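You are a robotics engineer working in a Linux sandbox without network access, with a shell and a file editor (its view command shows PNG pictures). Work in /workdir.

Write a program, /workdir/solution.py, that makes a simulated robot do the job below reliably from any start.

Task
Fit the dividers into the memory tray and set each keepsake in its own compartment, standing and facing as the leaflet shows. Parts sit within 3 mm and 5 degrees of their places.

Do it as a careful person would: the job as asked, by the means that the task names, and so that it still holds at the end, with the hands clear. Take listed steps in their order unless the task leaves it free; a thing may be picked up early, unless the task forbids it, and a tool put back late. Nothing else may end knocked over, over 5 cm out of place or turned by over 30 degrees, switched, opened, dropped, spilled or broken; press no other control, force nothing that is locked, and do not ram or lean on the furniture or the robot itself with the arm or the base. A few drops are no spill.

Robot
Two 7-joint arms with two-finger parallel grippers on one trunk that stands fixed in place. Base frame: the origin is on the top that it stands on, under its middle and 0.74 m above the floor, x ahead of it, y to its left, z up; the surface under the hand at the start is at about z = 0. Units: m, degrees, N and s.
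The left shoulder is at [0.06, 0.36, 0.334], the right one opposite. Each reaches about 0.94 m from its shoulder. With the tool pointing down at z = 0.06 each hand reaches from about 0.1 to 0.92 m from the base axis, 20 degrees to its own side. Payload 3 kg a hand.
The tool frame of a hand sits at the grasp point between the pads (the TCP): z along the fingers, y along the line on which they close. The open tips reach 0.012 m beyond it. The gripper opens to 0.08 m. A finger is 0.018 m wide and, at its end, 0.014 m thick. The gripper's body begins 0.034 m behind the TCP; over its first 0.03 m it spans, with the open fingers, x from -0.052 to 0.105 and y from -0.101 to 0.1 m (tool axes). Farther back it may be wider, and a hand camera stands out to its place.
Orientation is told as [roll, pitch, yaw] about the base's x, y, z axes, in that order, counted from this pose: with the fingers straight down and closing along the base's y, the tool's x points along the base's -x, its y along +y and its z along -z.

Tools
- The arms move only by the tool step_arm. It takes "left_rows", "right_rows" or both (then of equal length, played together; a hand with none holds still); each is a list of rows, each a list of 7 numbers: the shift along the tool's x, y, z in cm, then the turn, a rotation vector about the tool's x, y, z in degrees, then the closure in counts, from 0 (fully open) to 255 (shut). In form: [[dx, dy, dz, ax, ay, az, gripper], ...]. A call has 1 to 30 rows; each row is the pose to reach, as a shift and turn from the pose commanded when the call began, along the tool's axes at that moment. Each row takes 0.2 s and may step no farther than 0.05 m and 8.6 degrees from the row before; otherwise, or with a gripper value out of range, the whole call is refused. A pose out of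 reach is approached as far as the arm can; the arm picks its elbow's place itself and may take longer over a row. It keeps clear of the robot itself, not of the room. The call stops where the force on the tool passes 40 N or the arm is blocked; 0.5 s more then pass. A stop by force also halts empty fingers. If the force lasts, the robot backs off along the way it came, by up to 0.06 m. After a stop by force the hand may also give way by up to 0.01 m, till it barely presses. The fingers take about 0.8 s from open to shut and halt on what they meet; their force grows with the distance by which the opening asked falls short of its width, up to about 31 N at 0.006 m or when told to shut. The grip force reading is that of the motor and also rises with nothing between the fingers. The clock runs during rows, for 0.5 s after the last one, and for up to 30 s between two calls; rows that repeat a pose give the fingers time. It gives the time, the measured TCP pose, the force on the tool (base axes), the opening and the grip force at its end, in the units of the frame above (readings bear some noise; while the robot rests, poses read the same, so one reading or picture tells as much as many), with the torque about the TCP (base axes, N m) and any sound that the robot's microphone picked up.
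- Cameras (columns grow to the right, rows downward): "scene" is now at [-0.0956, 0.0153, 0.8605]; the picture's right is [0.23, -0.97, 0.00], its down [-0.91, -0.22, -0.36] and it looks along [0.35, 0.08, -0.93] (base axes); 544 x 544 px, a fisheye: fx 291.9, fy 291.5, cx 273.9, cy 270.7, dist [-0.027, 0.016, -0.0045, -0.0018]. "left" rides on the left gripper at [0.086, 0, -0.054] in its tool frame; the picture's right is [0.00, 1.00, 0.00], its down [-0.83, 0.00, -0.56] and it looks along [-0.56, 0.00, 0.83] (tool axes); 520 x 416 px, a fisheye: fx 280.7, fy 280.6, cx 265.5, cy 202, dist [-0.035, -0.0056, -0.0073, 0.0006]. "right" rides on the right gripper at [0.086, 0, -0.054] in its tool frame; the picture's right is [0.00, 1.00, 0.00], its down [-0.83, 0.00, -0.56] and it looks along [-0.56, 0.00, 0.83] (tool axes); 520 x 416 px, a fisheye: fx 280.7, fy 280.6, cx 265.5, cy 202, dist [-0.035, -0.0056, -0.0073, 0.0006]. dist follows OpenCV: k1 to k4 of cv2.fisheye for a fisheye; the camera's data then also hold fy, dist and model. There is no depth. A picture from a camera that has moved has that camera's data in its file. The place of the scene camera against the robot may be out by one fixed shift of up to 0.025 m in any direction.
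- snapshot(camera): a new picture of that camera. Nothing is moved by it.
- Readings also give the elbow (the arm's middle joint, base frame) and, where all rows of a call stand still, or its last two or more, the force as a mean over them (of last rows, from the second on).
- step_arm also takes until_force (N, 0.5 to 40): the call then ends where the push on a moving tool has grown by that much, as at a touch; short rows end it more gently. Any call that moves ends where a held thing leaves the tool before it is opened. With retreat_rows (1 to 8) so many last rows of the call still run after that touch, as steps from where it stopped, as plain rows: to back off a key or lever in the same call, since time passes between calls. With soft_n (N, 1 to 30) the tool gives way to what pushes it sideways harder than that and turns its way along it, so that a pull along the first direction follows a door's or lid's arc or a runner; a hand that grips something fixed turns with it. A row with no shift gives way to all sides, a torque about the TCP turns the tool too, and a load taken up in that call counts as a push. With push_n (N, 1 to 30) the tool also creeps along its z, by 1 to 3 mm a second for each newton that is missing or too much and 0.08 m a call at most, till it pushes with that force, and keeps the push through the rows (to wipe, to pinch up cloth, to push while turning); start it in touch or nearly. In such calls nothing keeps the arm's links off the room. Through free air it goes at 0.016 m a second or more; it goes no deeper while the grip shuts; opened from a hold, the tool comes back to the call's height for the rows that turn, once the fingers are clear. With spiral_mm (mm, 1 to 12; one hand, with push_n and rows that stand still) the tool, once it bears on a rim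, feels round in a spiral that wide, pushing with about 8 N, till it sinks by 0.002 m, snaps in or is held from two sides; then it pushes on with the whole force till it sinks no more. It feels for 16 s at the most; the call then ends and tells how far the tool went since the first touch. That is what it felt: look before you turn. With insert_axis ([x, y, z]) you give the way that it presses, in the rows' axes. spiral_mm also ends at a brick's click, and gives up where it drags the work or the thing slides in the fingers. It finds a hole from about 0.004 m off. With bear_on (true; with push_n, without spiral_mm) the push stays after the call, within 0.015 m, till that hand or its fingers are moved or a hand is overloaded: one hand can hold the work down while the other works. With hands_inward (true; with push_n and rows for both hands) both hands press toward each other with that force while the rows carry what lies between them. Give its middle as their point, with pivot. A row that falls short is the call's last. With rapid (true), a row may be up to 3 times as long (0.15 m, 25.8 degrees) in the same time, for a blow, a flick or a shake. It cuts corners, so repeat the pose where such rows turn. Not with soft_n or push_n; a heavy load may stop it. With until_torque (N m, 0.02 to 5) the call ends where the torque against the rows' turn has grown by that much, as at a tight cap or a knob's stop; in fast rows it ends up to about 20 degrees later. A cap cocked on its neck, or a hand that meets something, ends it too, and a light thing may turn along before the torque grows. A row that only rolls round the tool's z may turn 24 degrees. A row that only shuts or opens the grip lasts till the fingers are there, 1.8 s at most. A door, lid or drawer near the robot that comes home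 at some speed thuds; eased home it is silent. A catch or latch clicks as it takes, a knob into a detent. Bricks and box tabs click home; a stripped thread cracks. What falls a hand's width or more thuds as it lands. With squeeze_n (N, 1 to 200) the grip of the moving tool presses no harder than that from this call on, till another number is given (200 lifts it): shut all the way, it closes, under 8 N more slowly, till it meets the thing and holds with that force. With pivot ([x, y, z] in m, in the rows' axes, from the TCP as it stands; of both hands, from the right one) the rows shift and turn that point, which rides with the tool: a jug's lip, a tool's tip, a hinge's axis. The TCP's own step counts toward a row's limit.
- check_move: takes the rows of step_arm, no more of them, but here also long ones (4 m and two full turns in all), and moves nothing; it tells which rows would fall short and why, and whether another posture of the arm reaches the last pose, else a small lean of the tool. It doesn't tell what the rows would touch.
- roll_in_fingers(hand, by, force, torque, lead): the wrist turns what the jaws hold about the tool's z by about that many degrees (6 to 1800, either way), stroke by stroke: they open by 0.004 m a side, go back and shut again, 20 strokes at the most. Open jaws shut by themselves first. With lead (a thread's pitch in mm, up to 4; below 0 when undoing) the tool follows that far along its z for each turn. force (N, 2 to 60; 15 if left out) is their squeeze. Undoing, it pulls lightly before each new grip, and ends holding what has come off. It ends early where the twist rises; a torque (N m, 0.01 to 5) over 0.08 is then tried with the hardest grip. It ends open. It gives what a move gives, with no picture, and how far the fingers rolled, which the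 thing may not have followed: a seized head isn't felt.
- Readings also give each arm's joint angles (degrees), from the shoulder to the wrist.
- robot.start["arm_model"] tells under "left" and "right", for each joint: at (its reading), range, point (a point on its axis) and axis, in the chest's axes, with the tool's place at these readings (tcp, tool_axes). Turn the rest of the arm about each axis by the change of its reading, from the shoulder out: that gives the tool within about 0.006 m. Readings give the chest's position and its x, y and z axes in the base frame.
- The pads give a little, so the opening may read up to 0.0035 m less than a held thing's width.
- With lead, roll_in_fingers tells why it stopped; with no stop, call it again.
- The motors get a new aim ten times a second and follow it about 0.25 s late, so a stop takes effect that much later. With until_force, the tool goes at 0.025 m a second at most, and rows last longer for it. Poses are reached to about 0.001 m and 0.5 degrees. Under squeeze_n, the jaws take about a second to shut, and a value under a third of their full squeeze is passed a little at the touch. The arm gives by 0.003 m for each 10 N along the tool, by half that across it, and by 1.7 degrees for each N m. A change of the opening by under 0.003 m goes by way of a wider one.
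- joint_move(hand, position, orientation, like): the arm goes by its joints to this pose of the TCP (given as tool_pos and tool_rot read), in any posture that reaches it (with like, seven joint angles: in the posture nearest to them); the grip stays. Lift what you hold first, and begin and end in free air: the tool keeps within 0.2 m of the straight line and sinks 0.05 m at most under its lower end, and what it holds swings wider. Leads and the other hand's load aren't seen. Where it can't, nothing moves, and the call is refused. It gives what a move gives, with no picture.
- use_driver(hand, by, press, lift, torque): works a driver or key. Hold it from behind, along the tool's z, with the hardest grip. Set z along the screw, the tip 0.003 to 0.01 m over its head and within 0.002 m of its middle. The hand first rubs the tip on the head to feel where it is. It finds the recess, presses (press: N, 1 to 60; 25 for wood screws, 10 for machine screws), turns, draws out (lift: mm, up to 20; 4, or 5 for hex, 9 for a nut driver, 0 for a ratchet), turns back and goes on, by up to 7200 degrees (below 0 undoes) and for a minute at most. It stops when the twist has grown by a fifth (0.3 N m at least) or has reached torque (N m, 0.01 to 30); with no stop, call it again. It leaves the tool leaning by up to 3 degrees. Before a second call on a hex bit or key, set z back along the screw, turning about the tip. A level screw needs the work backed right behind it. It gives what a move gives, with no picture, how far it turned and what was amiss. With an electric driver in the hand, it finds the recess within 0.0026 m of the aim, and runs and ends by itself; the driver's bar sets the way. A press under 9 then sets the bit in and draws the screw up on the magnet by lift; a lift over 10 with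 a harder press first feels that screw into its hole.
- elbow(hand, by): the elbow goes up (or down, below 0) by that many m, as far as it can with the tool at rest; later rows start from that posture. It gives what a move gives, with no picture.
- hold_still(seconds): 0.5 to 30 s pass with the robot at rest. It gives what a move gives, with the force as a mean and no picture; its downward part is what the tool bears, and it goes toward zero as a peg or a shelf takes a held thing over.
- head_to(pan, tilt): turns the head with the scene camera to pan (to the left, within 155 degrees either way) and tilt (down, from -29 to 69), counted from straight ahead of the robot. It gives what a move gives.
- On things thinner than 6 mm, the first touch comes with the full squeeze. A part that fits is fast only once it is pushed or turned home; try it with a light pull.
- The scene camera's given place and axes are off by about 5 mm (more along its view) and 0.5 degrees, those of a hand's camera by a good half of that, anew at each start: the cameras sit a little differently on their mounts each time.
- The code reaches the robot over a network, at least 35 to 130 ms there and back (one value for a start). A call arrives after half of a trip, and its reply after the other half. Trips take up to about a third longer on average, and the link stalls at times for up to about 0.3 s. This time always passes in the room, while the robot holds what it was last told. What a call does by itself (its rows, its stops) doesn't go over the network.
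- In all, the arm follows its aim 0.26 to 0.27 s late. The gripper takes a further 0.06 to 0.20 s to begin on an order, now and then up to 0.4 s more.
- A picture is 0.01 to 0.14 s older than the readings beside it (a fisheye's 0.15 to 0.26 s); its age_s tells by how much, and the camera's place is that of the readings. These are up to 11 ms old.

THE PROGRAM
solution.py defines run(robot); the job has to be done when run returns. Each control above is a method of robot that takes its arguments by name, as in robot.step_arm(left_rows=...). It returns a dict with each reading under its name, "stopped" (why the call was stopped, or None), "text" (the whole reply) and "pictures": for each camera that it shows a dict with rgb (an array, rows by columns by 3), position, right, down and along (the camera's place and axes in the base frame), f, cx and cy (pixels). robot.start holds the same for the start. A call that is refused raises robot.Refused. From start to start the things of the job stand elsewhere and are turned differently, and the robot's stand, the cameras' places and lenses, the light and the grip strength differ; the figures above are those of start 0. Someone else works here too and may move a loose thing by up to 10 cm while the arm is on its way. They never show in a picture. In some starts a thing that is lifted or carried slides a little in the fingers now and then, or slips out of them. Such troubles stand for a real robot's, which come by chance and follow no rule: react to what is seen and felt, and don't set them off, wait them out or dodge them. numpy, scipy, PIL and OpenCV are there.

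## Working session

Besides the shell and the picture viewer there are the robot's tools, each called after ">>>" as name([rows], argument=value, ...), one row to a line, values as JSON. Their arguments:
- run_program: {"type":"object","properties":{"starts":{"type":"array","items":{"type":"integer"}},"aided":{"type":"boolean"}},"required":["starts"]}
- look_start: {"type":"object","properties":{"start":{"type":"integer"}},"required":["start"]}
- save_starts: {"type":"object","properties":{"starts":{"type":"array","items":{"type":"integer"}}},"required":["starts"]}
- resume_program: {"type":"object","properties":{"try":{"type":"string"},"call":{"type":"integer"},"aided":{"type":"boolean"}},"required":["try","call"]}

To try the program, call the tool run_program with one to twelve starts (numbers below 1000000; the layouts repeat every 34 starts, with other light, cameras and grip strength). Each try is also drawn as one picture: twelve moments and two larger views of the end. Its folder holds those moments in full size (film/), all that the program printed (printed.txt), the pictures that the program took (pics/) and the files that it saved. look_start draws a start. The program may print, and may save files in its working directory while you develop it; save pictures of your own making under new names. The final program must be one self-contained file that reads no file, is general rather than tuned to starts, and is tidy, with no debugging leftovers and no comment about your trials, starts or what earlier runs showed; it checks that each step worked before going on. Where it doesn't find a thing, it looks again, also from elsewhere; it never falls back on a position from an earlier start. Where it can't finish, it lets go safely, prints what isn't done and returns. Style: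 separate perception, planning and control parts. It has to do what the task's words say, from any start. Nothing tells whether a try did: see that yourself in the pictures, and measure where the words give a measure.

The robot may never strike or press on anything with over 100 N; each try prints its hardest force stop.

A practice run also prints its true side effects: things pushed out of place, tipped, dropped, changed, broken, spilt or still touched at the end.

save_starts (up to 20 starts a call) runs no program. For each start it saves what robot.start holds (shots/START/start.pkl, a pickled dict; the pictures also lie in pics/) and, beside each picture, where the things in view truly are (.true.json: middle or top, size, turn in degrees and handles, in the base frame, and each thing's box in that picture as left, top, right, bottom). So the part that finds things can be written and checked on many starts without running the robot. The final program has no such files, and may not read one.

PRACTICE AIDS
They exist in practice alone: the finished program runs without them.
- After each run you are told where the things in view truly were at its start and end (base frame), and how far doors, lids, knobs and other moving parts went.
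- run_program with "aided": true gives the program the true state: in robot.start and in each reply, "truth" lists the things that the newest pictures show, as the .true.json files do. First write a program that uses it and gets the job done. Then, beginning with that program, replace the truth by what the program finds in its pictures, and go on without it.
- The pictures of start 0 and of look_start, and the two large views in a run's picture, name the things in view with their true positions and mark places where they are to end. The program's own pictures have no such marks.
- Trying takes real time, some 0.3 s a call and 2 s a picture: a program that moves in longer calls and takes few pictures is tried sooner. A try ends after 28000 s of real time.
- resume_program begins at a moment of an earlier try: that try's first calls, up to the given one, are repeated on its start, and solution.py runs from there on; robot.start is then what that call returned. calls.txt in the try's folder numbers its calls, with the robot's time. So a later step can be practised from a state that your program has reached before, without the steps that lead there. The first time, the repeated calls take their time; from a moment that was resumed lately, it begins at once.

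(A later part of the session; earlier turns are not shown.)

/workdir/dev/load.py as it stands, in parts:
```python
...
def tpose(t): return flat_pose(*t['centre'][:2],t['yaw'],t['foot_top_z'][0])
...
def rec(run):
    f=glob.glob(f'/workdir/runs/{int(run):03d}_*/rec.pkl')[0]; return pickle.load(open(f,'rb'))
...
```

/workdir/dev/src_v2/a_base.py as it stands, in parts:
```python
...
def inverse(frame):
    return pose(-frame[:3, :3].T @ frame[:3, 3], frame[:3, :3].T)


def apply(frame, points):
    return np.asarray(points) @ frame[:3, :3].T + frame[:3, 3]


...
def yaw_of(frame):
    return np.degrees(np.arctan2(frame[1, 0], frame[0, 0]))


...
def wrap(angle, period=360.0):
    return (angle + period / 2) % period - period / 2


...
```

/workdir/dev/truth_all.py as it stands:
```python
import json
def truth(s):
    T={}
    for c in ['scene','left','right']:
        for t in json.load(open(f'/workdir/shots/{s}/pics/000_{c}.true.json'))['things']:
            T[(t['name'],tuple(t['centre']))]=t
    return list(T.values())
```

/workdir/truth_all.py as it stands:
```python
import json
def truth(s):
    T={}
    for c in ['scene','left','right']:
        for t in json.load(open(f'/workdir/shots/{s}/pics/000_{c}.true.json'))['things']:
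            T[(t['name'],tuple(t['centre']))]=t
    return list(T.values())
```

```bash
cd /workdir; cat src/d_planning.py
```

```text
# ======================================================================================
# Planning
# ======================================================================================

HOVER = 0.075       # over a grip or a place: the hand's camera has it in the middle of its picture
HEADROOM = 0.06     # all that lies on the table is lower than this
WALL_GAP = np.array([0.0, 0.14])   # walls may stand this near to the mat, behind it and at its sides
BODY_GAP = 0.035    # kept from the robot's own body, of which BODY_SLACK may be given up at a stop
BODY_SLACK = 0.025
STRICTNESS = 3.0    # so much more does it count if the gripper gives up some of that gap
WORK_CENTRE = np.array([0.35, 0.0, 0.0])
PICK_GAP, RELEASE_GAP = 0.008, 0.002   # between each open finger and the thing
NUDGE_OPENING = 0.008
CORNER_LEANS = (0, -15, 15, -22, -29, 30, -35, 42, 50, 56)   # for reaching in beside the robot's body
JOINT_WEIGHT = np.array([1.5, 1.5, 1, 1, 0.7, 0.7, 0.3]) / 180


def other(hand):
    return HANDS[1 - HANDS.index(hand)]


def effort(start, goal):
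    return np.linalg.norm((goal - start) * JOINT_WEIGHT, axis=-1)


def distances(a, b):
    """From each point of one set to each of another."""
    squares = (a ** 2).sum(axis=-1)[..., None] + (b ** 2).sum(axis=-1)[..., None, :] - 2 * a @ np.swapaxes(b, -1, -2)
    return np.sqrt(squares.clip(0))


class Space:
    """The room that one arm has, with the other arm at rest and perhaps a load in the hand."""

    def __init__(self, scene, hand, other_joints=PARKED, load=None):
        self.scene, self.hand = scene, hand
        self.other = ball_centres(link_frames(other(hand), other_joints))
        self.loaded = load is not None
        self.points = np.vstack([(0, 0, TIP), *([load] if self.loaded else [])])
        self.radii = np.concatenate([BALL_RADIUS, np.full(len(self.points), 0.004)])
        self.links = np.concatenate([BALL_LINK, np.full(len(self.points), 6)])
        self.gripper = np.arange(len(self.radii)) >= len(BALL_RADIUS) - GRIPPER_BALLS

    def gaps(self, joints, low=False):
        """Gaps to each kind of obstacle in each posture, that to the robot's body first.

        A low gripper is among the things on the table, where hand_gap checks it instead.
        """
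        frames = link_frames(self.hand, joints)
        centres = np.concatenate([ball_centres(frames), carried(frames[-1], self.points)], axis=1)
        x, y, z = np.moveaxis(centres, -1, 0)
        near, far = self.scene.table.low - WALL_GAP, self.scene.table.high + WALL_GAP
        inner = self.links < 4
        own = distances(centres, centres[:, inner]) - self.radii[inner]
        own[:, self.links[:, None] - self.links[inner] < 3] = 1
        column = np.where(self.links > 3, own[..., self.links[inner] < 2].min(axis=-1), 1)
        body = np.minimum((distances(centres, self.other) - BALL_RADIUS).min(axis=-1), column) - BODY_GAP
        body += (STRICTNESS - 1) * np.minimum(body - self.radii, 0) * self.gripper * (self.radii > 0.01)
        fixed = [body, own.min(axis=-1), np.min([far[0] - x, far[1] - y, y - near[1]], axis=0)]
        loose = [z - HEADROOM, STAND.distance(centres) - 0.005]
        deep = (z - self.radii < HEADROOM) & ~self.gripper & (self.links > 1)
        if low and deep.any():
            loose[0][deep] = np.min([z[deep], *(solid.distance(apply(inverse(frame), centres[deep]))
                                                for solid, frame in self.scene.solids())], axis=0) - 0.005
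        if self.scene.leaflet.pose is not None:
            loose.append(LEAFLET.distance(apply(inverse(self.scene.leaflet.pose), centres)) - 0.012)
        moving = self.links > 1
        gaps = [(gap - self.radii)[:, moving].min(axis=1) for gap in fixed]
        gaps += [(gap - self.radii)[:, moving & ~(self.gripper & low)].min(axis=1) for gap in loose]
        return np.array([*gaps, *([-frames[-1][:, 2, 2] - 0.4] * self.loaded)]).T

    def options(self, tool, low=False):
        """Clear postures for a pose of the tool, and how awkward each is."""
        joints = postures(self.hand, tool)
        room = np.minimum(joints - JOINT_LOW, JOINT_HIGH - joints)
        costs = (3 * np.exp(-room / 12).sum(axis=1) + (np.abs(joints[:, [2, 4]]) / 110).sum(axis=1) ** 2
                 + np.maximum(np.abs(joints[:, 0]) - 90, 0) / 45 + np.exp((35 - joints[:, 3]) / 12)
                 + 0.7 * np.exp(-(joints[:, 5] / 12) ** 2))
        best = np.argsort(costs)[:100:2]
        if not len(best):
            return joints, costs
        gaps = self.gaps(joints[best], low)
        clear = (gaps[:, 0] > -BODY_SLACK) & (gaps[:, 1:].min(axis=1) > 0)
        return joints[best][clear], costs[best][clear] + 1.2 * np.exp(-gaps[clear].min(axis=1) / 0.015)

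    def hovering(self, hover, lows, low_costs):
        """The cost and the posture of hovering such that one of the low postures is near."""
        highs, high_costs = self.options(hover)
        change = np.abs(lows[:, None] - highs).max(axis=-1)
        costs = np.where(change < 40, (low_costs[:, None] + high_costs) / 2 + change / 60, np.inf).min(axis=0)
        return (costs.min(), highs[costs.argmin()]) if np.isfinite(costs).any() else (np.inf, None)

    def path(self, start, goal, seed=0):
        """Postures between which the joints can move evenly, from start to goal; None if there are none."""
        least = np.minimum(self.gaps(np.array([start, goal])).min(axis=0), 0) - 1e-6

        def free(a, b):
            return np.all(self.gaps(np.linspace(a, b, 2 + int(np.abs(b - a).max() / 3))) >= least)

        if free(start, goal):
            return [goal]
        random = np.random.default_rng(seed)
        nodes = random.uniform([-150, -80, -60, 50, -30, -15, -200], [150, 60, 60, 165, 30, 15, 110], (560, 7))
        nodes[:, 5] += 180 - nodes[:, 1] - nodes[:, 3]
        nodes[:200] = np.linspace(start, goal, 200) + random.normal(0, 16, (200, 7))
        nodes[200:260] = np.repeat([start, goal], 30, axis=0) + random.normal(0, 8, (60, 7))
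        for end, rise, inward in product((start, goal), (0.06, 0.14, 0.22), (0, 0.1)):
            tool = tool_at(self.hand, end)
            above = postures(self.hand, raised(pose(inward * unit(WORK_CENTRE - tool[:3, 3]) * [1, 1, 0]) @ tool, rise))
            nodes = np.vstack([nodes, above[np.argsort(effort(end, above))[:12:4]]])
        nodes = nodes[np.all((nodes > JOINT_LOW + 8) & (nodes < JOINT_HIGH - 8), axis=1)]
        nodes = np.vstack([start, goal, nodes[self.gaps(nodes).min(axis=1) > 0.005]])
        lengths = effort(nodes[:, None], nodes) ** 1.3 + 0.15
        known_free = set()
        for _ in range(600):
            distance, previous = dijkstra(lengths, indices=1, return_predecessors=True)
            if np.isinf(distance[0]):
                break
            route = [0]
            while route[-1] != 1:
                route.append(previous[route[-1]])
            for edge in zip(route, route[1:]):
                if edge not in known_free and not free(*nodes[list(edge)]):
                    lengths[edge] = lengths[edge[::-1]] = 0
                    break
                known_free.add(edge)
            else:
                return list(nodes[route[1:]])
        return None


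def gap_between(pieces, obstacles, enough=0.02):
    """The least gap between two lists of (solid, pose) pairs."""
    gap = enough
    for (piece, frame), (solid, place) in product(pieces, obstacles):
        if np.linalg.norm(frame[:3, 3] - place[:3, 3]) > piece.reach + solid.reach + gap:
            continue
        relative = inverse(place) @ frame
        corners = apply(relative, piece.corners)
        if np.all(corners.min(axis=0) < solid.high + gap) and np.all(corners.max(axis=0) > solid.low - gap):
            for body, points in ((solid, apply(relative, piece.edge_points)),
                                 (piece, apply(inverse(relative), solid.edge_points))):
                close = np.all((points > body.low - gap) & (points < body.high + gap), axis=1)
                gap = body.distance(points[close]).min(initial=gap)
    return gap


def hand_gap(tool, opening, obstacles):
    """How far the fingers and the palm are from the table, the stand and (solid, pose) pairs."""
    pieces = [(PALM, tool), *((finger, tool @ pose((0, side * opening / 2, 0))) for side, finger in FINGERS.items())]
    lowest = min(apply(frame, piece.corners)[:, 2].min() for piece, frame in pieces)
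    return gap_between(pieces, [*obstacles, (STAND, np.eye(4))], min(lowest, 0.02))


def column_gap(tool):
    """How far the gripper is from the feet and the columns of the arms."""
    balls, fixed = LINK_BALLS[-1][-GRIPPER_BALLS:], BALL_LINK < 1
    feet = np.vstack([ball_centres(link_frames(hand, PARKED))[fixed] for hand in HANDS])
    return (distances(apply(tool, balls[:, :3]), feet) - np.tile(BALL_RADIUS[fixed], 2) - balls[:, 3:]).min()


def hold_of(grip, lean=0):
    """The tool's pose in the frame of the thing that it holds."""
    centred = pose((-0.75 * TIP * np.sin(np.radians(lean)), 0, 0), turn("y", lean))
    return flat_pose(grip.x * MM, grip.y * MM, grip.angle, grip.tips * MM + TIP) @ DOWN @ centred


def rough_grips(part):
    """Grips off the middle or askew, which will do to fetch a keepsake out of a corner."""
    tips, ticks, grips = part.grips[0].tips, np.arange(-24, 24.1, 0.4), []
    points = np.array(list(product(ticks, ticks, (tips + 1, tips + 8))))
    section = points[part.solid.distance(points * MM) < 0]
    for angle, slide in product(range(0, part.period, 15), (0, -7, 7, -13, 13)):
        along, across, _ = (section @ turn("z", angle)).T
        under, beside = (np.abs(along - slide) < reach for reach in (PAD_WIDTH / 2, PAD_WIDTH / 2 + 3))
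        if not under.any():
            continue
        low, high = across[under].min(), across[under].max()
        slope = max(low - across[beside].min(), across[beside].max() - high) / 3
        one, two = (along[under & (np.abs(across - side) < 0.5)] for side in (low, high))
        skew = max(one.min() - two.max(), two.min() - one.max(), 0) / (high - low)
        if slope < 0.5 and skew < 0.45:
            x, y, _ = turn("z", angle) @ (slide, (low + high) / 2, 0)
            cost = 3 * (slope + skew) + abs(slide) / 8
            grips += [Grip(high - low, tips + higher, angle, x, y, cost + higher / 5) for higher in (0, 3.5)]
    return grips


def load_of(solid, held):
    """Points that outline a held solid, in the tool's frame."""
    return apply(held, np.vstack([solid.corners[::max(len(solid.corners) // 8, 1)],
                                  np.linspace(solid.low, solid.high, 9)]))


def viewpoint(point, distance, yaw, lean=0):
    """A pose of the tool from which its camera looks at a point."""
    axes = turn("z", yaw) @ DOWN[:3, :3] @ turn("y", lean)
    return pose(point - axes @ (CAMERA_PLACE + distance * CAMERA_AXIS), axes)


@dataclass
class Stop:
    """One end of a transfer: the thing's pose there, and the tool's pose and posture over it."""
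    cost: float
    frame: np.ndarray
    hover: np.ndarray
    joints: np.ndarray
    opening: float
    lift: float = 0.0    # how far over its place the thing is let go, for the fingers to have room


@dataclass
class Transfer:
    cost: float
    part: Part
    hand: str
    grip: Grip
    hold: np.ndarray
    pick: Stop
    place: Stop
    final: bool = True


class Planner:
    """Chooses the hand, the grip and the postures for moving a part."""

    def __init__(self, scene):
        self.scene = scene
        self.refused = []    # (hand, tool pose) that the robot would not reach

    def is_refused(self, hand, tool):
        return any(hand == which and np.all(np.less(difference(tool, known), (0.006, 6)))
                   for which, known in self.refused)

    def _stop(self, part, hand, hold, frame, opening, room, lift=0.0):
        """The stop with the handiest hover from which the way down is clear, or None."""
        tool, obstacles = raised(frame @ hold, lift), self.scene.solids(part)
        if self.is_refused(hand, tool):
            return None
        space = Space(self.scene, hand, load=load_of(part.solid, inverse(hold)))
        lows = space.options(tool, low=True)
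        if not len(lows[0]):
            return None
        gate = raised(frame @ hold, self.gate_height(part, frame, hold))
        back, inward = -tool[:3, 2] * [1, 1, 0], unit((WORK_CENTRE - tool[:3, 3]) * [1, 1, 0])
        for aside in (0, 0.04, 0.08):
            hover = pose(HOVER * back + aside * inward) @ raised(frame @ hold, HOVER)
            cost, joints = space.hovering(hover, *lows)
            if joints is not None and not self.is_refused(hand, hover):
                way = [pose(share * (hover - gate)[:3, 3]) @ gate for share in (0, 0.2, 0.4, 0.7)]
                least = min(min(hand_gap(step, opening, obstacles), self.load_gap(part, step @ inverse(hold)))
                            for step in way)
                if least > 1.5 * MM:
                    cost += aside / 0.06 + 2 * np.exp(-min(room, least) / 0.003) + lift / 0.008
                    return Stop(cost, frame, hover, joints, opening, lift)
        return None

    def load_gap(self, part, frame):
        return gap_between([(part.solid, frame)], [*self.scene.solids(part), (STAND, np.eye(4))], 0.01)

    def gate_height(self, part, frame, hold):
        """How far to rise straight up for the fingers to clear the thing, or the thing its surroundings."""
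        height = apply(frame, part.solid.corners)[:, 2].max() - (frame @ hold)[2, 3] + TIP + 0.009
        in_tray = self.scene.tray.covers(frame[:3, 3], part.solid.radius / 2)
        return max(height, (RIM + 8) * MM - frame[2, 3]) if in_tray else height

    def pick_stop(self, part, hand, grip, hold, frame):
        if column_gap(frame @ hold) < BODY_GAP - BODY_SLACK / STRICTNESS:
            return None
        for gap in (PICK_GAP, PICK_GAP / 2, PICK_GAP / 3):
            opening = grip.width * MM + 2 * gap
            room = hand_gap(frame @ hold, opening, self.scene.solids(part))
            if room > 1.5 * MM:
                return self._stop(part, hand, hold, frame, opening, room * gap / PICK_GAP)
        return None

    def place_stop(self, part, hand, grip, hold, frame):
        opening = grip.width * MM + 2 * RELEASE_GAP
        lift, room = self.release_lift(part, frame @ hold, opening)
        return None if lift is None else self._stop(part, hand, hold, frame, opening, room + 0.002, lift)

    def release_lift(self, part, tool, opening):
        """How far the tool must stay over a pose for the fingers to open there, and their room then."""
        lift, obstacles = 0.0, self.scene.solids(part)
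        while lift < (0.001 if part.is_divider else 0.022):
            room = hand_gap(raised(tool, lift), opening, obstacles)
            if room > 1.0 * MM:
                return lift, room
            lift += max(1.05 * MM - room, 1.0 * MM)
        return None, 0.0

    def transfers(self, part, origin, destinations, grips, leans, bound=np.inf):
        """The best way to move the part from one pose to any of some others, if it costs less than the bound."""
        best = None
        for grip, lean, hand in sorted(product(grips, leans, HANDS), key=lambda way: way[0].cost + abs(way[1]) / 15):
            hold, base = hold_of(grip, lean), grip.cost + abs(lean) / 15
            if base + 1.5 > bound:
                break
            picks = [stop for frame in part.alike(origin) if (stop := self.pick_stop(part, hand, grip, hold, frame))
                     and base + stop.cost < bound]
            places = [stop for frame in (destinations if picks else ())
                      if (stop := self.place_stop(part, hand, grip, hold, frame))]
            for pick, place in product(picks, places):
                cost = base + pick.cost + place.cost + effort(pick.joints, place.joints)
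                if cost < bound:
                    best, bound = Transfer(cost, part, hand, grip, hold, pick, place), cost
        return best

    def free_spots(self, part):
        """A few places on the table with room round them, the handiest first, each as a list of poses."""
        points = np.array(list(product(np.arange(0.14, 0.56, 0.04), np.arange(-0.4, 0.41, 0.04), [0.01])))
        room = np.min([solid.distance(apply(inverse(frame), points))
                       for solid, frame in [*self.scene.solids(part), (STAND, np.eye(4))]], axis=0)
        good = (room > part.solid.radius + 0.025) & self.scene.table.holds(points, 0.06)
        awkward = np.linalg.norm(points - WORK_CENTRE, axis=1) - 2 * np.minimum(room, part.solid.radius + 0.06)
        return [[flat_pose(x, y, yaw) for yaw in range(0, 360, 45)]
                for x, y, _ in points[good][np.argsort(awkward[good])][:12:3]]

    def direct(self, part, origin):
        targets = part.alike(self.scene.target(part))
        upright = self.transfers(part, origin, targets, part.grips, (0,))
        if upright and upright.cost < 9:
            return upright
        return self.transfers(part, origin, targets, part.grips, (-15, 15, -30, 30),
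                              upright.cost if upright else np.inf) or upright

    def staging(self, part, bound=np.inf):
        """A transfer to a free spot from which the part can go straight to its place."""
        for grips in [part.grips] if part.is_divider else [part.grips, rough_grips(part)]:
            for frames in self.free_spots(part):
                move = self.transfers(part, part.pose, frames, grips, CORNER_LEANS, bound)
                if move is None:
                    break
                if self.direct(part, move.place.frame):
                    return replace(move, final=False)
        return None

    def next_move(self, part):
        """A transfer of the part to its place, or else to a better spot, or else of a neighbour out of its way."""
        direct = self.direct(part, part.pose)
        if direct and (direct.cost < 15 or part.is_divider):
            return direct
        move = self.staging(part, direct.cost - 3 if direct else np.inf) or direct
        neighbours = {np.linalg.norm(loose.pose[:3, 3] - part.pose[:3, 3]): loose for loose in self.scene.loose()
                      if loose is not part and loose.pose is not None}
        for distance in sorted(neighbours):
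            if move is None and distance < 0.16:
                move = self.staging(neighbours[distance])
        return move

    def redirect(self, move, final):
        """The transfer with a new stop for the part in hand: at its place if final, else anywhere safe."""
        part = move.part
        for frames in [part.alike(self.scene.target(part))] if final else self.free_spots(part):
            stops = [stop for frame in frames if (stop := self.place_stop(part, move.hand, move.grip, move.hold, frame))]
            if stops:
                return replace(move, place=min(stops, key=lambda stop: stop.cost), final=final)
        return self.redirect(move, False) if final else replace(move, place=move.pick, final=False)

    def nudging(self, part, joints):
        """The hand, its hold and its stop for pressing on the top of a part that stands in its compartment."""
        ways = []
        for lean in (0, -15, 15, -30, 30):
            for hand, angle in product(HANDS, range(0, 360, 45)):
                hold = hold_of(Grip(0, part.solid.high[2] / MM, angle), lean)
                room = hand_gap(part.pose @ hold, NUDGE_OPENING, self.scene.solids(part))
                if room > 3 * MM and (stop := self._stop(part, hand, hold, part.pose, NUDGE_OPENING, room)):
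                    ways.append((stop.cost + abs(lean) / 10 + effort(joints[hand], stop.joints), hand, hold, stop))
            if ways and min(way[0] for way in ways) < 5:
                break
        return min(ways, key=lambda way: way[0])[1:] if ways else None

    def viewing(self, hand, tools, start):
        """The handiest of these poses of the tool with its posture, as (cost, pose, posture)."""
        best = np.inf, None, None
        for tool in tools:
            joints, costs = Space(self.scene, hand).options(tool)
            if len(joints) and not self.is_refused(hand, tool):
                costs = costs + effort(start, joints)
                best = min(best, (costs.min(), tool, joints[costs.argmin()]), key=lambda option: option[0])
        return best
```

```bash
cd /workdir; cat dev/load.py dev/wrap.py build.sh; ls dev; cat dev/t_plan.py; cat dev/t_div.py
```

```text
import pickle,sys,time,glob,os,json
sys.path.insert(0,'/workdir/dev')
for f in sorted(glob.glob('/workdir/src/*.py')): exec(compile(open(f).read(),f,'exec'))
from cam import save,tile
from truth_all import truth
np.set_printoptions(suppress=True,linewidth=160,precision=4)
SH={'memory tray':TRAY,'long divider':LONG_DIVIDER,'short divider':SHORT_DIVIDER,'beach photo block':BEACH_PHOTO,'yellow star':STAR,'toy lighthouse':LIGHTHOUSE,'toy boat':BOAT,'brass compass':COMPASS,'toy beach hut':HUT,'sand bottle':BOTTLE,'sunset photo block':SUNSET_PHOTO,'toy pail':PAIL,'heart keepsake':HEART,'tray leaflet':LEAFLET,'divider holder':HOLDER}
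SYM={'yellow star':72,'toy lighthouse':1,'toy boat':180,'brass compass':90,'toy beach hut':180,'sand bottle':1,'toy pail':1,'long divider':180,'short divider':180,'divider holder':180}
def tpose(t): return flat_pose(*t['centre'][:2],t['yaw'],t['foot_top_z'][0])
def toolof(st,h): return pose(st[h+'_tool_pos'],Rotation.from_euler('xyz',st[h+'_tool_rot'],degrees=True).as_matrix()@np.diag([-1.,1,-1]))
NOB=np.zeros((0,4))
def overlay(v,items,crop=None,zoom=3,gain=1.3,scene=()):
    im=np.clip(v.rgb*gain,0,255).astype(np.uint8)
    o=np.zeros(2)
    if crop is not None:
        c,r=crop; c=v.project(np.array(c)).round().astype(int); o=c-r
        im=cv2.copyMakeBorder(im,400,400,400,400,0)[max(0,o[1]+400):o[1]+400+2*r,max(0,o[0]+400):o[0]+400+2*r]
        if im.shape[:2]!=(2*r,2*r): im=np.zeros((2*r,2*r,3),np.uint8)
    im=cv2.resize(im,None,fx=zoom,fy=zoom,interpolation=cv2.INTER_CUBIC)
    for k,(s,f) in enumerate(items):
        ol=Outline(v,s,f,list(scene)); P=ol.points[ol.match(f,2)[1]]
        for p in v.project(apply(f,P)): cv2.circle(im,tuple((((p-o+.5)*zoom-.5)*16).astype(int)),11,[(0,255,0),(255,0,255)][k%2],-1,cv2.LINE_AA,4)
    return im
def balls_of(st,own=None): return body_balls({h:st[h+'_joint angles'] for h in HANDS},own)
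def draw(v,items,zoom=2,gain=1.2):
    im=cv2.resize(np.clip(v.rgb*gain,0,255).astype(np.uint8),None,fx=zoom,fy=zoom,interpolation=cv2.INTER_CUBIC)
    for s,f in items:
        for p in v.project(apply(f,s.edge_points)): cv2.circle(im,tuple((((p+.5)*zoom-.5)*16).astype(int)),7,(0,255,0),-1,cv2.LINE_AA,4)
    return im
NAMES={'beach photo':'beach photo block','star':'yellow star','lighthouse':'toy lighthouse','boat':'toy boat','compass':'brass compass','heart':'heart keepsake','beach hut':'toy beach hut','sand bottle':'sand bottle','sunset photo':'sunset photo block','pail':'toy pail','long divider':'long divider','short divider':'short divider','tray':'memory tray','leaflet':'tray leaflet'}
def rec(run):
    f=glob.glob(f'/workdir/runs/{int(run):03d}_*/rec.pkl')[0]; return pickle.load(open(f,'rb'))
def snaps(L): return [i for i,(n,k,r) in enumerate(L) if n=='snapshot']
def at(L,i):
    """scene and view as they were at snapshot i"""
    n,k,r=L[i]; name=k['camera']; sc=Scene(); cam=Camera()
    b=r.get('belief')
    if b:
        sc.table=Table(*b['table']); cam=Camera(*b['camera'])
        for t,p in zip((sc.tray,sc.holder,sc.leaflet,*sc.parts),b['poses']): t.pose=p
        for p,f in zip(sc.parts,b['fitted']): p.fitted=f
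    st={}
    for _,_,q in L[:i+1]:
        if isinstance(q,dict): st.update(q)
    hand=(toolof(st,name),st[name+'_grip_width']) if name in HANDS else ()
    return sc,View(r['pictures'][name],cam,sc.table,balls_of(st,name),*hand)
def pics(L,idx,n=3,name='m',gain=1.2):
    ims=[]
    for i in idx:
        im=np.clip(list(L[i][2]['pictures'].values())[0]['rgb']*gain,0,255).astype(np.uint8)
        im=cv2.resize(im,(520,416)).copy(); cv2.putText(im,str(i),(5,15),0,0.5,(255,255,0)); ims.append(im)
    save(name,tile(ims,n))
def recs(pat):
    return [(os.path.basename(os.path.dirname(f)),pickle.load(open(f,'rb'))) for f in sorted(glob.glob(f'/workdir/runs/{pat}*/rec.pkl'))]
def truth_at(L,i):
    return L[i][2].get('truth') or []
def true_error(part,t,tray):
    """error of a truth entry against the part's place: x,y,z mm in the place's frame, yaw"""
    P=flat_pose(*tray['centre'][:2],tray['yaw'])@part.place
    T=flat_pose(*t['centre'][:2],t['yaw'],t['foot_top_z'][0])@pose((0,-0.0019 if part.name=='star' else 0,0))
    e=inverse(P)@T
    return e[:3,3]*1000,(0 if part.period==ROUND else wrap(yaw_of(e),part.period)),t.get('tilt',0)
def judge(T):
    tray=[t for t in T if t['name']=='memory tray'][0]; out=[]
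    for p in leaflet_steps():
        c=[true_error(p,t,tray) for t in T if t['name']==NAMES[p.name]]
        if not c: out.append(p.name[:7]+' ?'); continue
        e,y,tl=min(c,key=lambda q:np.linalg.norm(q[0]))
        bad=np.hypot(*e[:2])>2.6 or abs(y)>4.4 or abs(e[2])>1.5 or tl>3
        out.append(('!!' if bad else '')+f"{p.name[:7]} {e[0]:.1f},{e[1]:.1f}"+(f",z{e[2]:.0f}" if abs(e[2])>.6 else '')+(f" {y:.0f}°" if abs(y)>.9 else '')+(f" t{tl}" if tl else ''))
    return ' | '.join(out)


import pickle as _pk, time as _tm, traceback as _tb
np.set_printoptions(suppress=True, linewidth=200, precision=4)
_run = run
class _Rec:
    def __init__(s, r):
        s._r = r; s.start = r.start; s.Refused = r.Refused; s.log = [("start", {}, dict(r.start))]; s.t = {}
    def __getattr__(s, n):
        def f(**k):
            t = _tm.time()
            try:
                r = getattr(s._r, n)(**k)
            except s.Refused as e:
                s.log.append((n, k, "refused: " + str(e))); raise
            s.t[n] = s.t.get(n, 0) + _tm.time() - t
            s.log.append((n, k, dict(r))); return r
        return f
def run(robot):
    import builtins
    rec = _Rec(robot); t = _tm.time(); lines = []
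    globals()["print"] = lambda *a: lines.append(f"[{len(rec.log) - 1}] " + " ".join(map(str, a)))
    look = Pilot.look
    def noted(job, name):
        view = look(job, name); sc = job.scene; c = view.camera
        rec.log[-1][2]["belief"] = dict(name=name, table=(sc.table.low, sc.table.high), camera=(c.mount_error.copy(), c.shift.copy(), c.tint.copy()),
            poses=[t.pose for t in (sc.tray, sc.holder, sc.leaflet, *sc.parts)], fitted=[p.fitted for p in sc.parts])
        return view
    Pilot.look = noted
    try:
        _run(rec)
    except Exception:
        lines.append(_tb.format_exc()); builtins.print(lines[-1][-600:])
    _pk.dump(rec.log, open("rec.pkl", "wb")); open("notes.txt", "w").write("\n".join(lines) + "\n")
    builtins.print(lines[-1][-200:], "| real", round(_tm.time() - t), {k: round(v) for k, v in rec.t.items()})
#!/bin/sh
cd /workdir
if [ "$1" = final ]; then cat src/*.py | grep -v '# dbg$' > solution.py; else cat src/*.py dev/wrap.py $1 > solution.py; fi
python -m py_compile solution.py
cam.py
kin0.py
load.py
names.py
paint0.py
percep0.py
src_v1
src_v2
t_bias.py
t_bundle.py
t_cam.py
t_cell.py
t_div.py
t_drop.py
t_err.py
t_exam.py
t_furn.py
t_hand.py
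t_ik.py
t_ins.py
t_look.py
t_moved.py
t_paint.py
t_plan.py
t_probe.py
t_see.py
t_seq.py
t_shape.py
t_shape2.py
t_slide.py
t_surv.py
t_table.py
t_tol.py
t_top.py
t_tray.py
t_wall.py
truth_all.py
wrap.py
x1.py
x10.py
x11.py
x12.py
x13.py
x2.py
x3.py
x4.py
x5.py
x6.py
x7.py
x8.py
x9.py
xlib.py
exec(open('/workdir/dev/load.py').read())
def true_scene(s):
    st=pickle.load(open(f'shots/{s}/start.pkl','rb'))
    sc=Scene(); cam=Camera(); v=View(st['pictures']['scene'],cam,sc.table,balls_of(st))
    sc.table=v.table=measure_table(v); T=truth(s)
    sc.tray.pose=tpose([x for x in T if x['name']=='memory tray'][0]); sc.align_head(v); sc.table=v.table=measure_table(v)
    sc.find_furniture(v); sc.find_dividers(v); sc.survey(v)
    sc.tray.pose=tpose([x for x in T if x['name']=='memory tray'][0])
    for p in sc.parts:
        tt=[x for x in T if x['name']==NAMES[p.name]]
        if tt and not p.is_divider: p.pose=tpose(tt[0])
    return sc
def cached_scene(s):
    f=f'/tmp/scene{s}.pkl'
    if not os.path.exists(f):
        sc=true_scene(s); pickle.dump((sc.table.low,sc.table.high,[t.pose for t in (sc.tray,sc.holder,sc.leaflet,*sc.parts)]),open(f,'wb'))
    lo,hi,P=pickle.load(open(f,'rb')); sc=Scene(); sc.table=Table(lo,hi)
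    for t,p in zip((sc.tray,sc.holder,sc.leaflet,*sc.parts),P): t.pose=p
    return sc
if __name__=='__main__':
  for s in map(int,sys.argv[1:]):
    sc=cached_scene(s); pl=Planner(sc); out=[]; t0=time.time()
    for p in sc.parts:
        if p.pose is None: out.append('?'); continue
        for k in range(4):
            t=time.time(); m=pl.next_move(p); t=time.time()-t
            if m is None: out.append(f'[NONE {p.name} {p.pose[:2,3].round(2)}]'); break
            load=load_of(m.part.solid,inverse(m.hold))
            a=Space(sc,m.hand).path(PARKED,m.pick.joints); b=Space(sc,m.hand,load=load).path(m.pick.joints,m.place.joints)
            ln=np.degrees(np.arcsin(-m.hold[2,0]));out.append(f"{m.hand[0]}{m.cost:.0f}"+(f'/{ln:.0f}' if abs(ln)>1 else '')+(f'g{m.grip.cost:.0f}' if m.grip.cost>.9 else '')+(f'T{t:.0f}' if t>8 else '')+(f'^{m.place.lift*1000:.0f}' if m.place.lift and len(sys.argv)<4 else '')+('' if m.final else f'(stage {m.part.name} {m.part.pose[:2,3].round(2)} {tilt_of(m.hold@DOWN):.0f})')+('' if a and b and len(a)+len(b)==2 else f'<{a and len(a)},{b and len(b)}>'))
            m.part.pose=m.place.frame
            if m.final: break
        p.pose=sc.target(p); p.fitted=True
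    print(s,*out,round(time.time()-t0),flush=True)
exec(open('/workdir/dev/load.py').read())
import re
for d in sorted(glob.glob(f'runs/{sys.argv[1]}*')):
    L=pickle.load(open(d+'/rec.pkl','rb')); out=[]; 
    for l in open(d+'/notes.txt'):
        m=re.match(r'\[(\d+)\] (.*)',l)
        if not m: continue
        i,t=int(m.group(1)),m.group(2)
        if re.match(r'(long|short) divider (left|right)',t): out.append('\n   '+t[0].upper()+f'[{i}] '+t.split()[2][0]+' x'+re.search(r' x=(\S+),',t).group(1)+'/'+t.split()[-1]+('' if 'True' in t else ' stage'))
        elif re.match(r'  see \w+ divider',t):
            p=np.array(re.search(r'\[(.*?)\]',t).group(1).split(),float); yaw=float(t.split(']')[1].split()[0])
            T=[x for x in L[i][2]['truth'] if x['name'] in('long divider','short divider')]
            if not T: continue
            x=min(T,key=lambda x:np.linalg.norm(np.array(x['centre'][:2])*1000-p[:2])); e=(p[:2]-np.array(x['centre'][:2])*1000)@turn('z',yaw)[:2,:2]
            out.append(f'({e[0]:.1f},{e[1]:.1f})')
        elif t.startswith('   over'): out.append('o')
        elif t.startswith('   home'): out.append('h')
        elif re.match(r'  error \w+ divider',t): out.append('E'+re.sub(r' +',' ',t.split('divider')[1]))
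        elif re.match(r'\w+ divider:',t): out.append('!'+t.split(':')[1][:16])
    s=' '.join(out).replace('o o','oo').replace('oo oo','oooo').replace('h h','hh')
    print(d[5:],'\n'.join(x[:170] for x in s.split('\n')[:int(sys.argv[2])]))
    del L
```

```bash
cd /workdir; export OMP_NUM_THREADS=1 OPENBLAS_NUM_THREADS=1; grep -l spiral dev/x*.py; cat dev/xlib.py | head -40; grep -h -A0 "   home" runs/020_start{34,35,37,40,44,45,49}/notes.txt | cut -c1-110 | head -60; grep -n -B6 -A3 "slipped" runs/0*/notes.txt | cut -c1-170 | head -40
```

```text
import numpy as np, cv2, pickle, time, os
from scipy.spatial.transform import Rotation as Rot
R0=np.diag([-1.,1,-1])
def rpy2R(rpy): return Rot.from_euler('xyz',rpy,degrees=True).as_matrix()@R0
def R2rpy(R): return Rot.from_matrix(R@R0).as_euler('xyz',degrees=True)
def down(yaw,pitch=0,roll=0): return rpy2R([roll,pitch,yaw])
class X:
    def __init__(s,robot):
        s.r=robot; s.last=robot.start; s.grip={'left':0,'right':0}; s.n=0; s.log=[]
    def pose(s,h): return np.array(s.last[h+'_tool_pos']),rpy2R(s.last[h+'_tool_rot'])
    def call(s,name,**k):
        t=time.time()
        r=getattr(s.r,name)(**k)
        if 'left_tool_pos' in r: s.last=r
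        return r
    def move(s,h,p,R=None,grip=None,step=0.04,ang=8,hold=0,**k):
        p0,Ra=s.pose(h)
        if R is None: R=Ra
        if grip is not None: s.grip[h]=grip
        d=Ra.T@(np.array(p)-p0); rv=Rot.from_matrix(Ra.T@R).as_rotvec(degrees=True)
        n=int(max(1,np.ceil(np.linalg.norm(d)/step),np.ceil(np.linalg.norm(rv)/ang)))
        m=min(n,30-hold)
        rows=[[*(d*100*i/n),*(rv*i/n),s.grip[h]] for i in range(1,m+1)]
        rows+= [rows[-1]]*hold
        r=s.call('step_arm',**{h+'_rows':[[float(x) for x in q] for q in rows]},**k)
        if r['stopped']: print('STOP',r['stopped'])
        elif m<n: return s.move(h,p,R,grip,step,ang,hold,**k)
        return r
    def snap(s,c,tag=''):
        r=s.r.snapshot(camera=c); p=r['pictures'][c]
        s.log.append(dict(tag=tag,cam=c,pic=p,state={k:v for k,v in s.last.items() if k not in('pictures',)},truth=r.get('truth')))
        return p
    def save(s): pickle.dump(s.log,open('log.pkl','wb'))
[70]    home [ 0.2 -0.2  8.4  0.2 -0.4  7.4] [-0.4 -0.9  0.2] [-0.01 -0.05 -0.02]
--
[73]    home [-0.8  0.5  8.  -0.8  0.3  8. ] [ 0.6 -0.2 -0.6] [0.   0.   0.04]
--
[76]    home [ 0.4 -0.7  8.1  0.4 -0.5  7.6] [-0.  -0.3  0.8] [-0.04  0.05  0.  ]
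--
[79]    home [0.6 0.4 7.6 0.6 1.  8. ] [0.2 0.4 0.7] [-0.01  0.    0.  ]
--
[82]    home [-0.9 -0.1  7.7 -0.9  0.1  8.1] [-0.  -0.2 -1.2] [-0.01  0.02  0.03]
--
[145]    home [ 0.1 -1.4  9.3  0.1  0.1  9.8] [-0.2  0.2  1.7] [-0.02 -0.22  0.02]
--
[148]    home [0.7 1.1 9.2 0.7 2.6 9.7] [-0.8  0.   1.2] [-0.   -0.17  0.01]
--
[151]    home [ 0.1 -0.1  8.9  0.1  1.4  9. ] [0.5 0.5 0.3] [ 0.02 -0.1  -0.01]
--
[154]    home [-1.4 -0.9  9.1 -1.4  2.8  9.2] [0.5 0.9 0.4] [ 0.01 -0.04  0.  ]
--
[157]    home [-0.3  0.2 10.  -0.4  1.7  8.4] [-0.  -0.9  1. ] [-0.02 -0.1   0.02]
--
[209]    home [ 0.6  0.5  7.6  0.6 -1.1  8.4] [0.5 0.2 0.9] [-0.01 -0.14  0.04]
--
[212]    home [ 0.6 -0.6  7.6  0.6 -0.   8.4] [ 0.4 -0.5  1.1] [ 0.01 -0.15 -0.03]
--
[215]    home [-0.  -0.1  8.3 -0.  -1.3  8.1] [-0.1 -0.5  1. ] [-0.05 -0.16  0.04]
--
[218]    home [-1.3  0.1  8.4 -1.3 -1.1  7.4] [-0.2  0.4  1.8] [ 0.01 -0.17  0.  ]
--
[221]    home [ 0.4  0.1  8.   0.4 -1.1  7.8] [-0.3 -0.1  0.3] [-0.   -0.1   0.04]
--
[276]    home [ 1.4 -2.1  5.7  1.4  0.1  7.4] [-0.3 -0.7  0.3] [-0.02 -0.01  0.03]
--
[279]    home [ 0.1 -0.6  7.2  0.1  1.   6.3] [-0.8 -0.8  0.2] [-0.02 -0.08 -0.04]
--
[282]    home [-0.3 -1.6  6.5 -0.3 -0.1  6.5] [ 0.4  0.4 -0.5] [-0.   -0.01 -0.01]
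--
[285]    home [ 0.1 -0.1  6.2  0.1  1.4  6.6] [ 0.5 -1.1  1. ] [-0.03 -0.04 -0.03]
--
[288]    home [-0.2 -0.1  7.1 -0.2  1.8  6.6] [ 0.3 -1.5  0.5] [-0.03 -0.14 -0.13]
--
[325]    home [-1.3  0.4  5.2 -1.3  0.6  6.6] [-1.6  0.9  1.5] [ 0.01 -0.14 -0.07]
--
[328]    home [ 0.8 -0.7  5.   0.8 -0.1  6. ] [ 0.5 -0.1  0.9] [ 0.02 -0.12  0.01]
--
[331]    home [ 0.3  1.1  6.   0.3 -0.3  5.6] [-0.5  0.4  1.4] [ 0.02 -0.19  0.02]
--
[334]    home [-0.6 -0.7  6.5 -0.6  0.   5.2] [-0.4 -0.1  1.7] [ 0.05 -0.15  0.01]
--
[337]    home [ 0.1 -1.2  5.6  0.1 -0.1  4.8] [0.  0.3 0.7] [ 0.05 -0.1   0.01]
--
[419]    home [-0.3 -0.7  4.4 -0.4 -0.8  7.6] [-0.2  0.7  2.3] [ 0.01 -0.17 -0.01]
--
[422]    home [ 1.2 -0.3  5.5  1.2  0.1  6. ] [0.6 1.  1.5] [-0.  -0.2  0. ]
--
[425]    home [0.2 0.1 5.5 0.2 0.5 5.6] [0.1 0.6 1.3] [ 0.01 -0.18  0.02]
--
[428]    home [-0.3  0.1  5.8 -0.3  1.   5.5] [-0.3  0.5  2. ] [-0.01 -0.16  0.01]
--
[431]    home [-0.1  1.3  6.2 -0.2 -0.1  4.9] [1.  0.2 1.8] [-0.03 -0.21 -0.05]
--
runs/020_start35/notes.txt-163-[414]   error boat [0.5 1.6 0. ] [ 0.   0.  -2.4] 0.9
runs/020_start35/notes.txt-164-[414] compass right 4.5 True Grip(width=36, tips=6.5, angle=0, x=0, y=0, cost=0) 0
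runs/020_start35/notes.txt-165-[417]   see compass [363.9  40.2   0. ] 160.57 c3.7 v1.00 e0.67
runs/020_start35/notes.txt-166-[420]   see compass [363.7  40.2   0. ] 160.23 c4.1 v1.00 e0.96
runs/020_start35/notes.txt-167-[424]   gripped 0.0339 36 [0.8 0.6 1.4]
runs/020_start35/notes.txt-168-[425]   ref [ 0.3  0.5 -0. ] 0.1
runs/020_start35/notes.txt:169:[427] compass: it slipped out of the fingers
runs/020_start35/notes.txt-170-[428]    stop: stopped in row 1 (right hand): the held thing left the tool; the commanded pose is now the measured one
runs/020_start35/notes.txt-171-[431]   see beach hut [511.6 -14.7   0. ] -99.75 c4.8 v1.00 e1.00
runs/020_start35/notes.txt-172-[431]   see compass [361.9  30.5   0. ] 163.49 c3.7 v1.00 e0.76
```

```bash
cd /workdir; export OMP_NUM_THREADS=1 OPENBLAS_NUM_THREADS=1; cat > /tmp/a.py <<'E'
exec(open('/workdir/dev/load.py').read())
L=pickle.load(open('runs/020_start35/rec.pkl','rb'))
for i in range(423,430):
    n,k,r=L[i]
    print(i,n,len(k.get('right_rows',[])),r.get('t'),r.get('right_tool_pos'),r.get('right_grip_width'),r.get('right_grasp_force'),r.get('stopped'),[ (t['centre'],t.get('tilt')) for t in r.get('truth',[]) if 'compass' in t['name']], 'sound' in r['text'].lower() or 'thud' in r['text'])
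E
python /tmp/a.py; for d in runs/020_start*; do echo $d $(grep -h "  held" $d/notes.txt | python -c "
import sys,re
import numpy as np
o=[]
for l in sys.stdin:
    a=[np.array(x.split(),float) for x in re.findall(r'\[([^\]]*)\]',l)[1:3]]
    if abs(a[0][2])>1.5 or abs(a[1]).max()>3: o.append(l.split(']')[0][1:]+':z%.0f/%.0f'%(a[0][2],a[1][1]))
print(len(o),*o[:14])"); done
```

```text
423 step_arm 4 675.1 [0.3642, 0.0394, 0.017] 0.0523 0.2 None [([0.364, 0.041, 0.008], 0)] False
424 step_arm 1 676.2 [0.3643, 0.0394, 0.0171] 0.0339 22.8 None [([0.364, 0.04, 0.008], 0)] False
425 snapshot 0 None None None None None [([0.364, 0.04, 0.008], 0)] False
426 step_arm 4 678.0 [0.3641, 0.0409, 0.037] 0.0339 22.9 None [([0.363, 0.041, 0.028], 0)] False
427 step_arm 4 679.5 [0.3637, 0.0391, 0.0911] 0.0001 18.5 None [([0.362, 0.031, 0.008], 0)] False
428 step_arm 2 680.3 [0.3637, 0.0391, 0.0909] 0.0001 18.1 stopped in row 1 (right hand): the held thing left the tool; the commanded pose is now the measured one [([0.362, 0.031, 0.008], 0)] False
429 joint_move 0 682.3 [0.4347, 0.0385, 0.1786] 0.0001 17.9 None [([0.362, 0.031, 0.008], 0)] False
runs/020_start34 30 59:z3/-2 62:z3/-2 137:z2/-0 192:z2/0 201:z4/0 247:z4/-4 253:z4/-4 259:z2/-4 268:z13/-5 314:z-2/4 317:z-2/4 607:z0/-3 610:z-0/-3 618:z0/-4
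runs/020_start35 1 58:z5/6
runs/020_start36 20 174:z4/-0 177:z6/-0 261:z-21/-15 264:z-32/-32 269:z-33/-48 272:z-30/-57 279:z-28/-57 341:z3/3 344:z3/3 351:z7/5 355:z-26/-2 358:z-26/-2 362:z-26/-2 365:z-26/-2
runs/020_start37 0
runs/020_start38 28 69:z1/5 75:z1/10 81:z1/10 209:z2/-2 212:z2/-2 255:z3/-2 258:z5/-3 301:z3/-2 304:z3/-2 313:z4/-2 421:z15/2 424:z15/1 477:z-3/2 483:z-3/2
runs/020_start39 9 56:z2/0 59:z2/0 192:z2/-0 195:z2/0 207:z2/0 425:z1/-3 428:z2/-0 571:z3/0 574:z2/0
runs/020_start40 12 113:z-8/-4 185:z2/-0 188:z2/0 268:z2/1 274:z2/1 280:z2/2 557:z3/3 560:z2/3 592:z-2/0 637:z-2/1 825:z-1/-0 969:z0/-4
runs/020_start44 16 111:z2/-2 191:z-3/0 194:z-3/1 200:z-2/2 206:z-2/2 212:z-2/3 217:z-2/3 224:z-2/3 227:z-2/4 233:z-4/4 239:z-4/4 245:z-4/4 254:z-4/5 260:z-4/5
runs/020_start45 3 139:z-2/2 600:z1/4 632:z2/-6
runs/020_start49 7 105:z4/-2 108:z4/-2 145:z-18/-14 200:z2/-0 244:z-5/-3 251:z-5/-3 258:z-5/-3
runs/020_start50 8 205:z0/3 211:z0/3 217:z0/3 226:z0/4 321:z-5/-3 2665:z-0/-6 2668:z-0/-6 2671:z-0/-6
runs/020_start62 25 70:z2/3 76:z2/3 122:z-6/2 125:z-7/2 131:z-9/2 137:z-6/7 143:z-6/12 150:z-7/12 159:z-7/12 162:z-4/15 167:z-3/18 172:z-4/21 178:z-1/25 184:z-1/25
```

```bash
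cd /workdir; export OMP_NUM_THREADS=1 OPENBLAS_NUM_THREADS=1; cat > /tmp/a.py <<'E'
exec(open('/workdir/dev/load.py').read())
for s in range(0,34,3):
    try: T=truth(s)
    except Exception as e: continue
    H=[t for t in T if t['name']=='divider holder']
    if not H: print(s,'no holder'); continue
    H=tpose(H[0]); 
    print(s,H[:2,3].round(2),round(yaw_of(H)),[(t['name'][0],*(apply(inverse(H),tpose(t)[:3,3])[:2]*1000).round(0).tolist(),round(wrap(t['yaw']-yaw_of(H),180))) for t in T if t['name'] in('long divider','short divider')])
E
python /tmp/a.py; python dev/t_div.py 020_start3[68] 9
```

```text
0 no holder
3 no holder
6 no holder
9 no holder
12 no holder
15 no holder
18 no holder
21 no holder
24 no holder
27 no holder
30 no holder
33 no holder
020_start36 
   L[96] l x93/0 (4.9,0.4) (2.1,0.4) oooo h E [-1.2 0.4 -3.5] [-0. 2. 0.2] 0.53 E [-0.3 -0.1 0.3] [-0. -0.4 0.1] 0.86 
   L[149] r x-93/15 (12.7,4.9) ! the arm can't r 
   L[153] l x40/15 (4.9,-0.0) (9.1,0.1) oo h E [-0.8 0.4 11.7] [-0. 5.1 0.1] 0.78 
   L[193] r x0/0 (-13.5,-2.0) (-9.6,-1.6) oo o hh hh h E [ 0.9 -0.8 16.2] [ 0. -4.6 0.7] 0.83 
   L[245] r x0/0 (-7.2,1.6) (-2.3,2.4) ! the hand didn't ! the hand was st ! the arm can't r E [-0.3 0.1 9. ] [0. 1.2 0. ] 0.47 E [-0.8 0.4 5.2] [0. 4.7 0.1] 0.54 E [-2.8
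   S[323] r x-62/15 (7.2,4.1) (8.5,3.6) o ! it can't be mad ! it can't be mad o ! it can't be mad 
   S[386] l x-8/0 (0.2,0.4) (0.8,0.2) oo hh hh h E [-1.6 2. 13.6] [ 0.1 6.6 -1. ] 0.92 
   S[444] r x-8/0 (24.5,4.1) (26.8,2.7) ! it lies otherwi 
020_start38 
   L[37] l x0/0 (-0.2,0.4) (1.6,0.7) oooo oo hh hh h E [ 3.5 2.7 12.8] [ 0.1 -8.3 1.7] 0.82 
   L[111] r x0/0 (-6.6,0.5) (-3.3,0.4) oooo oooo o hh hh h E [-0.7 -1.2 14.1] [-0. 6. 0.1] 0.89 
   L[193] r x0/0 (6.9,-0.1) (2.6,-0.4) oo hh hh h E [-4.2 -1.7 13.1] [-0. 6.2 0.2] 0.89 
   L[239] r x0/0 (0.4,-0.2) (0.1,-0.2) oo hh hh h E [-1.8 -1. 13.6] [-0. 7. 0.6] 0.88 
   L[285] r x0/0 (-0.1,-0.1) (-0.6,-0.3) oooo hh hh h E [-0.5 -0.5 14.3] [-0. 6.3 0. ] 0.85 
   L[340] r x0/0 (0.1,-0.3) (-1.5,-0.4) oooo o hh hh h E [-0.7 -0.7 1.1] [-0. 0.1 0.1] 0.94 
   L[401] l x0/0 (1.0,-0.3) (-1.8,-0.4) oo h E [ 2.4 -1.3 11. ] [ 0. -7.1 0.8] 0.84 
   L[440] r x0/0 (-12.7,0.8) (-15.8,0.6) oooo oo o ! it doesn't find oooo oo o ! it doesn't find oooo o ! it doesn't find E [-2.9 -2.6 13.9] [-0. 5.8 0.7] 0.86 
```

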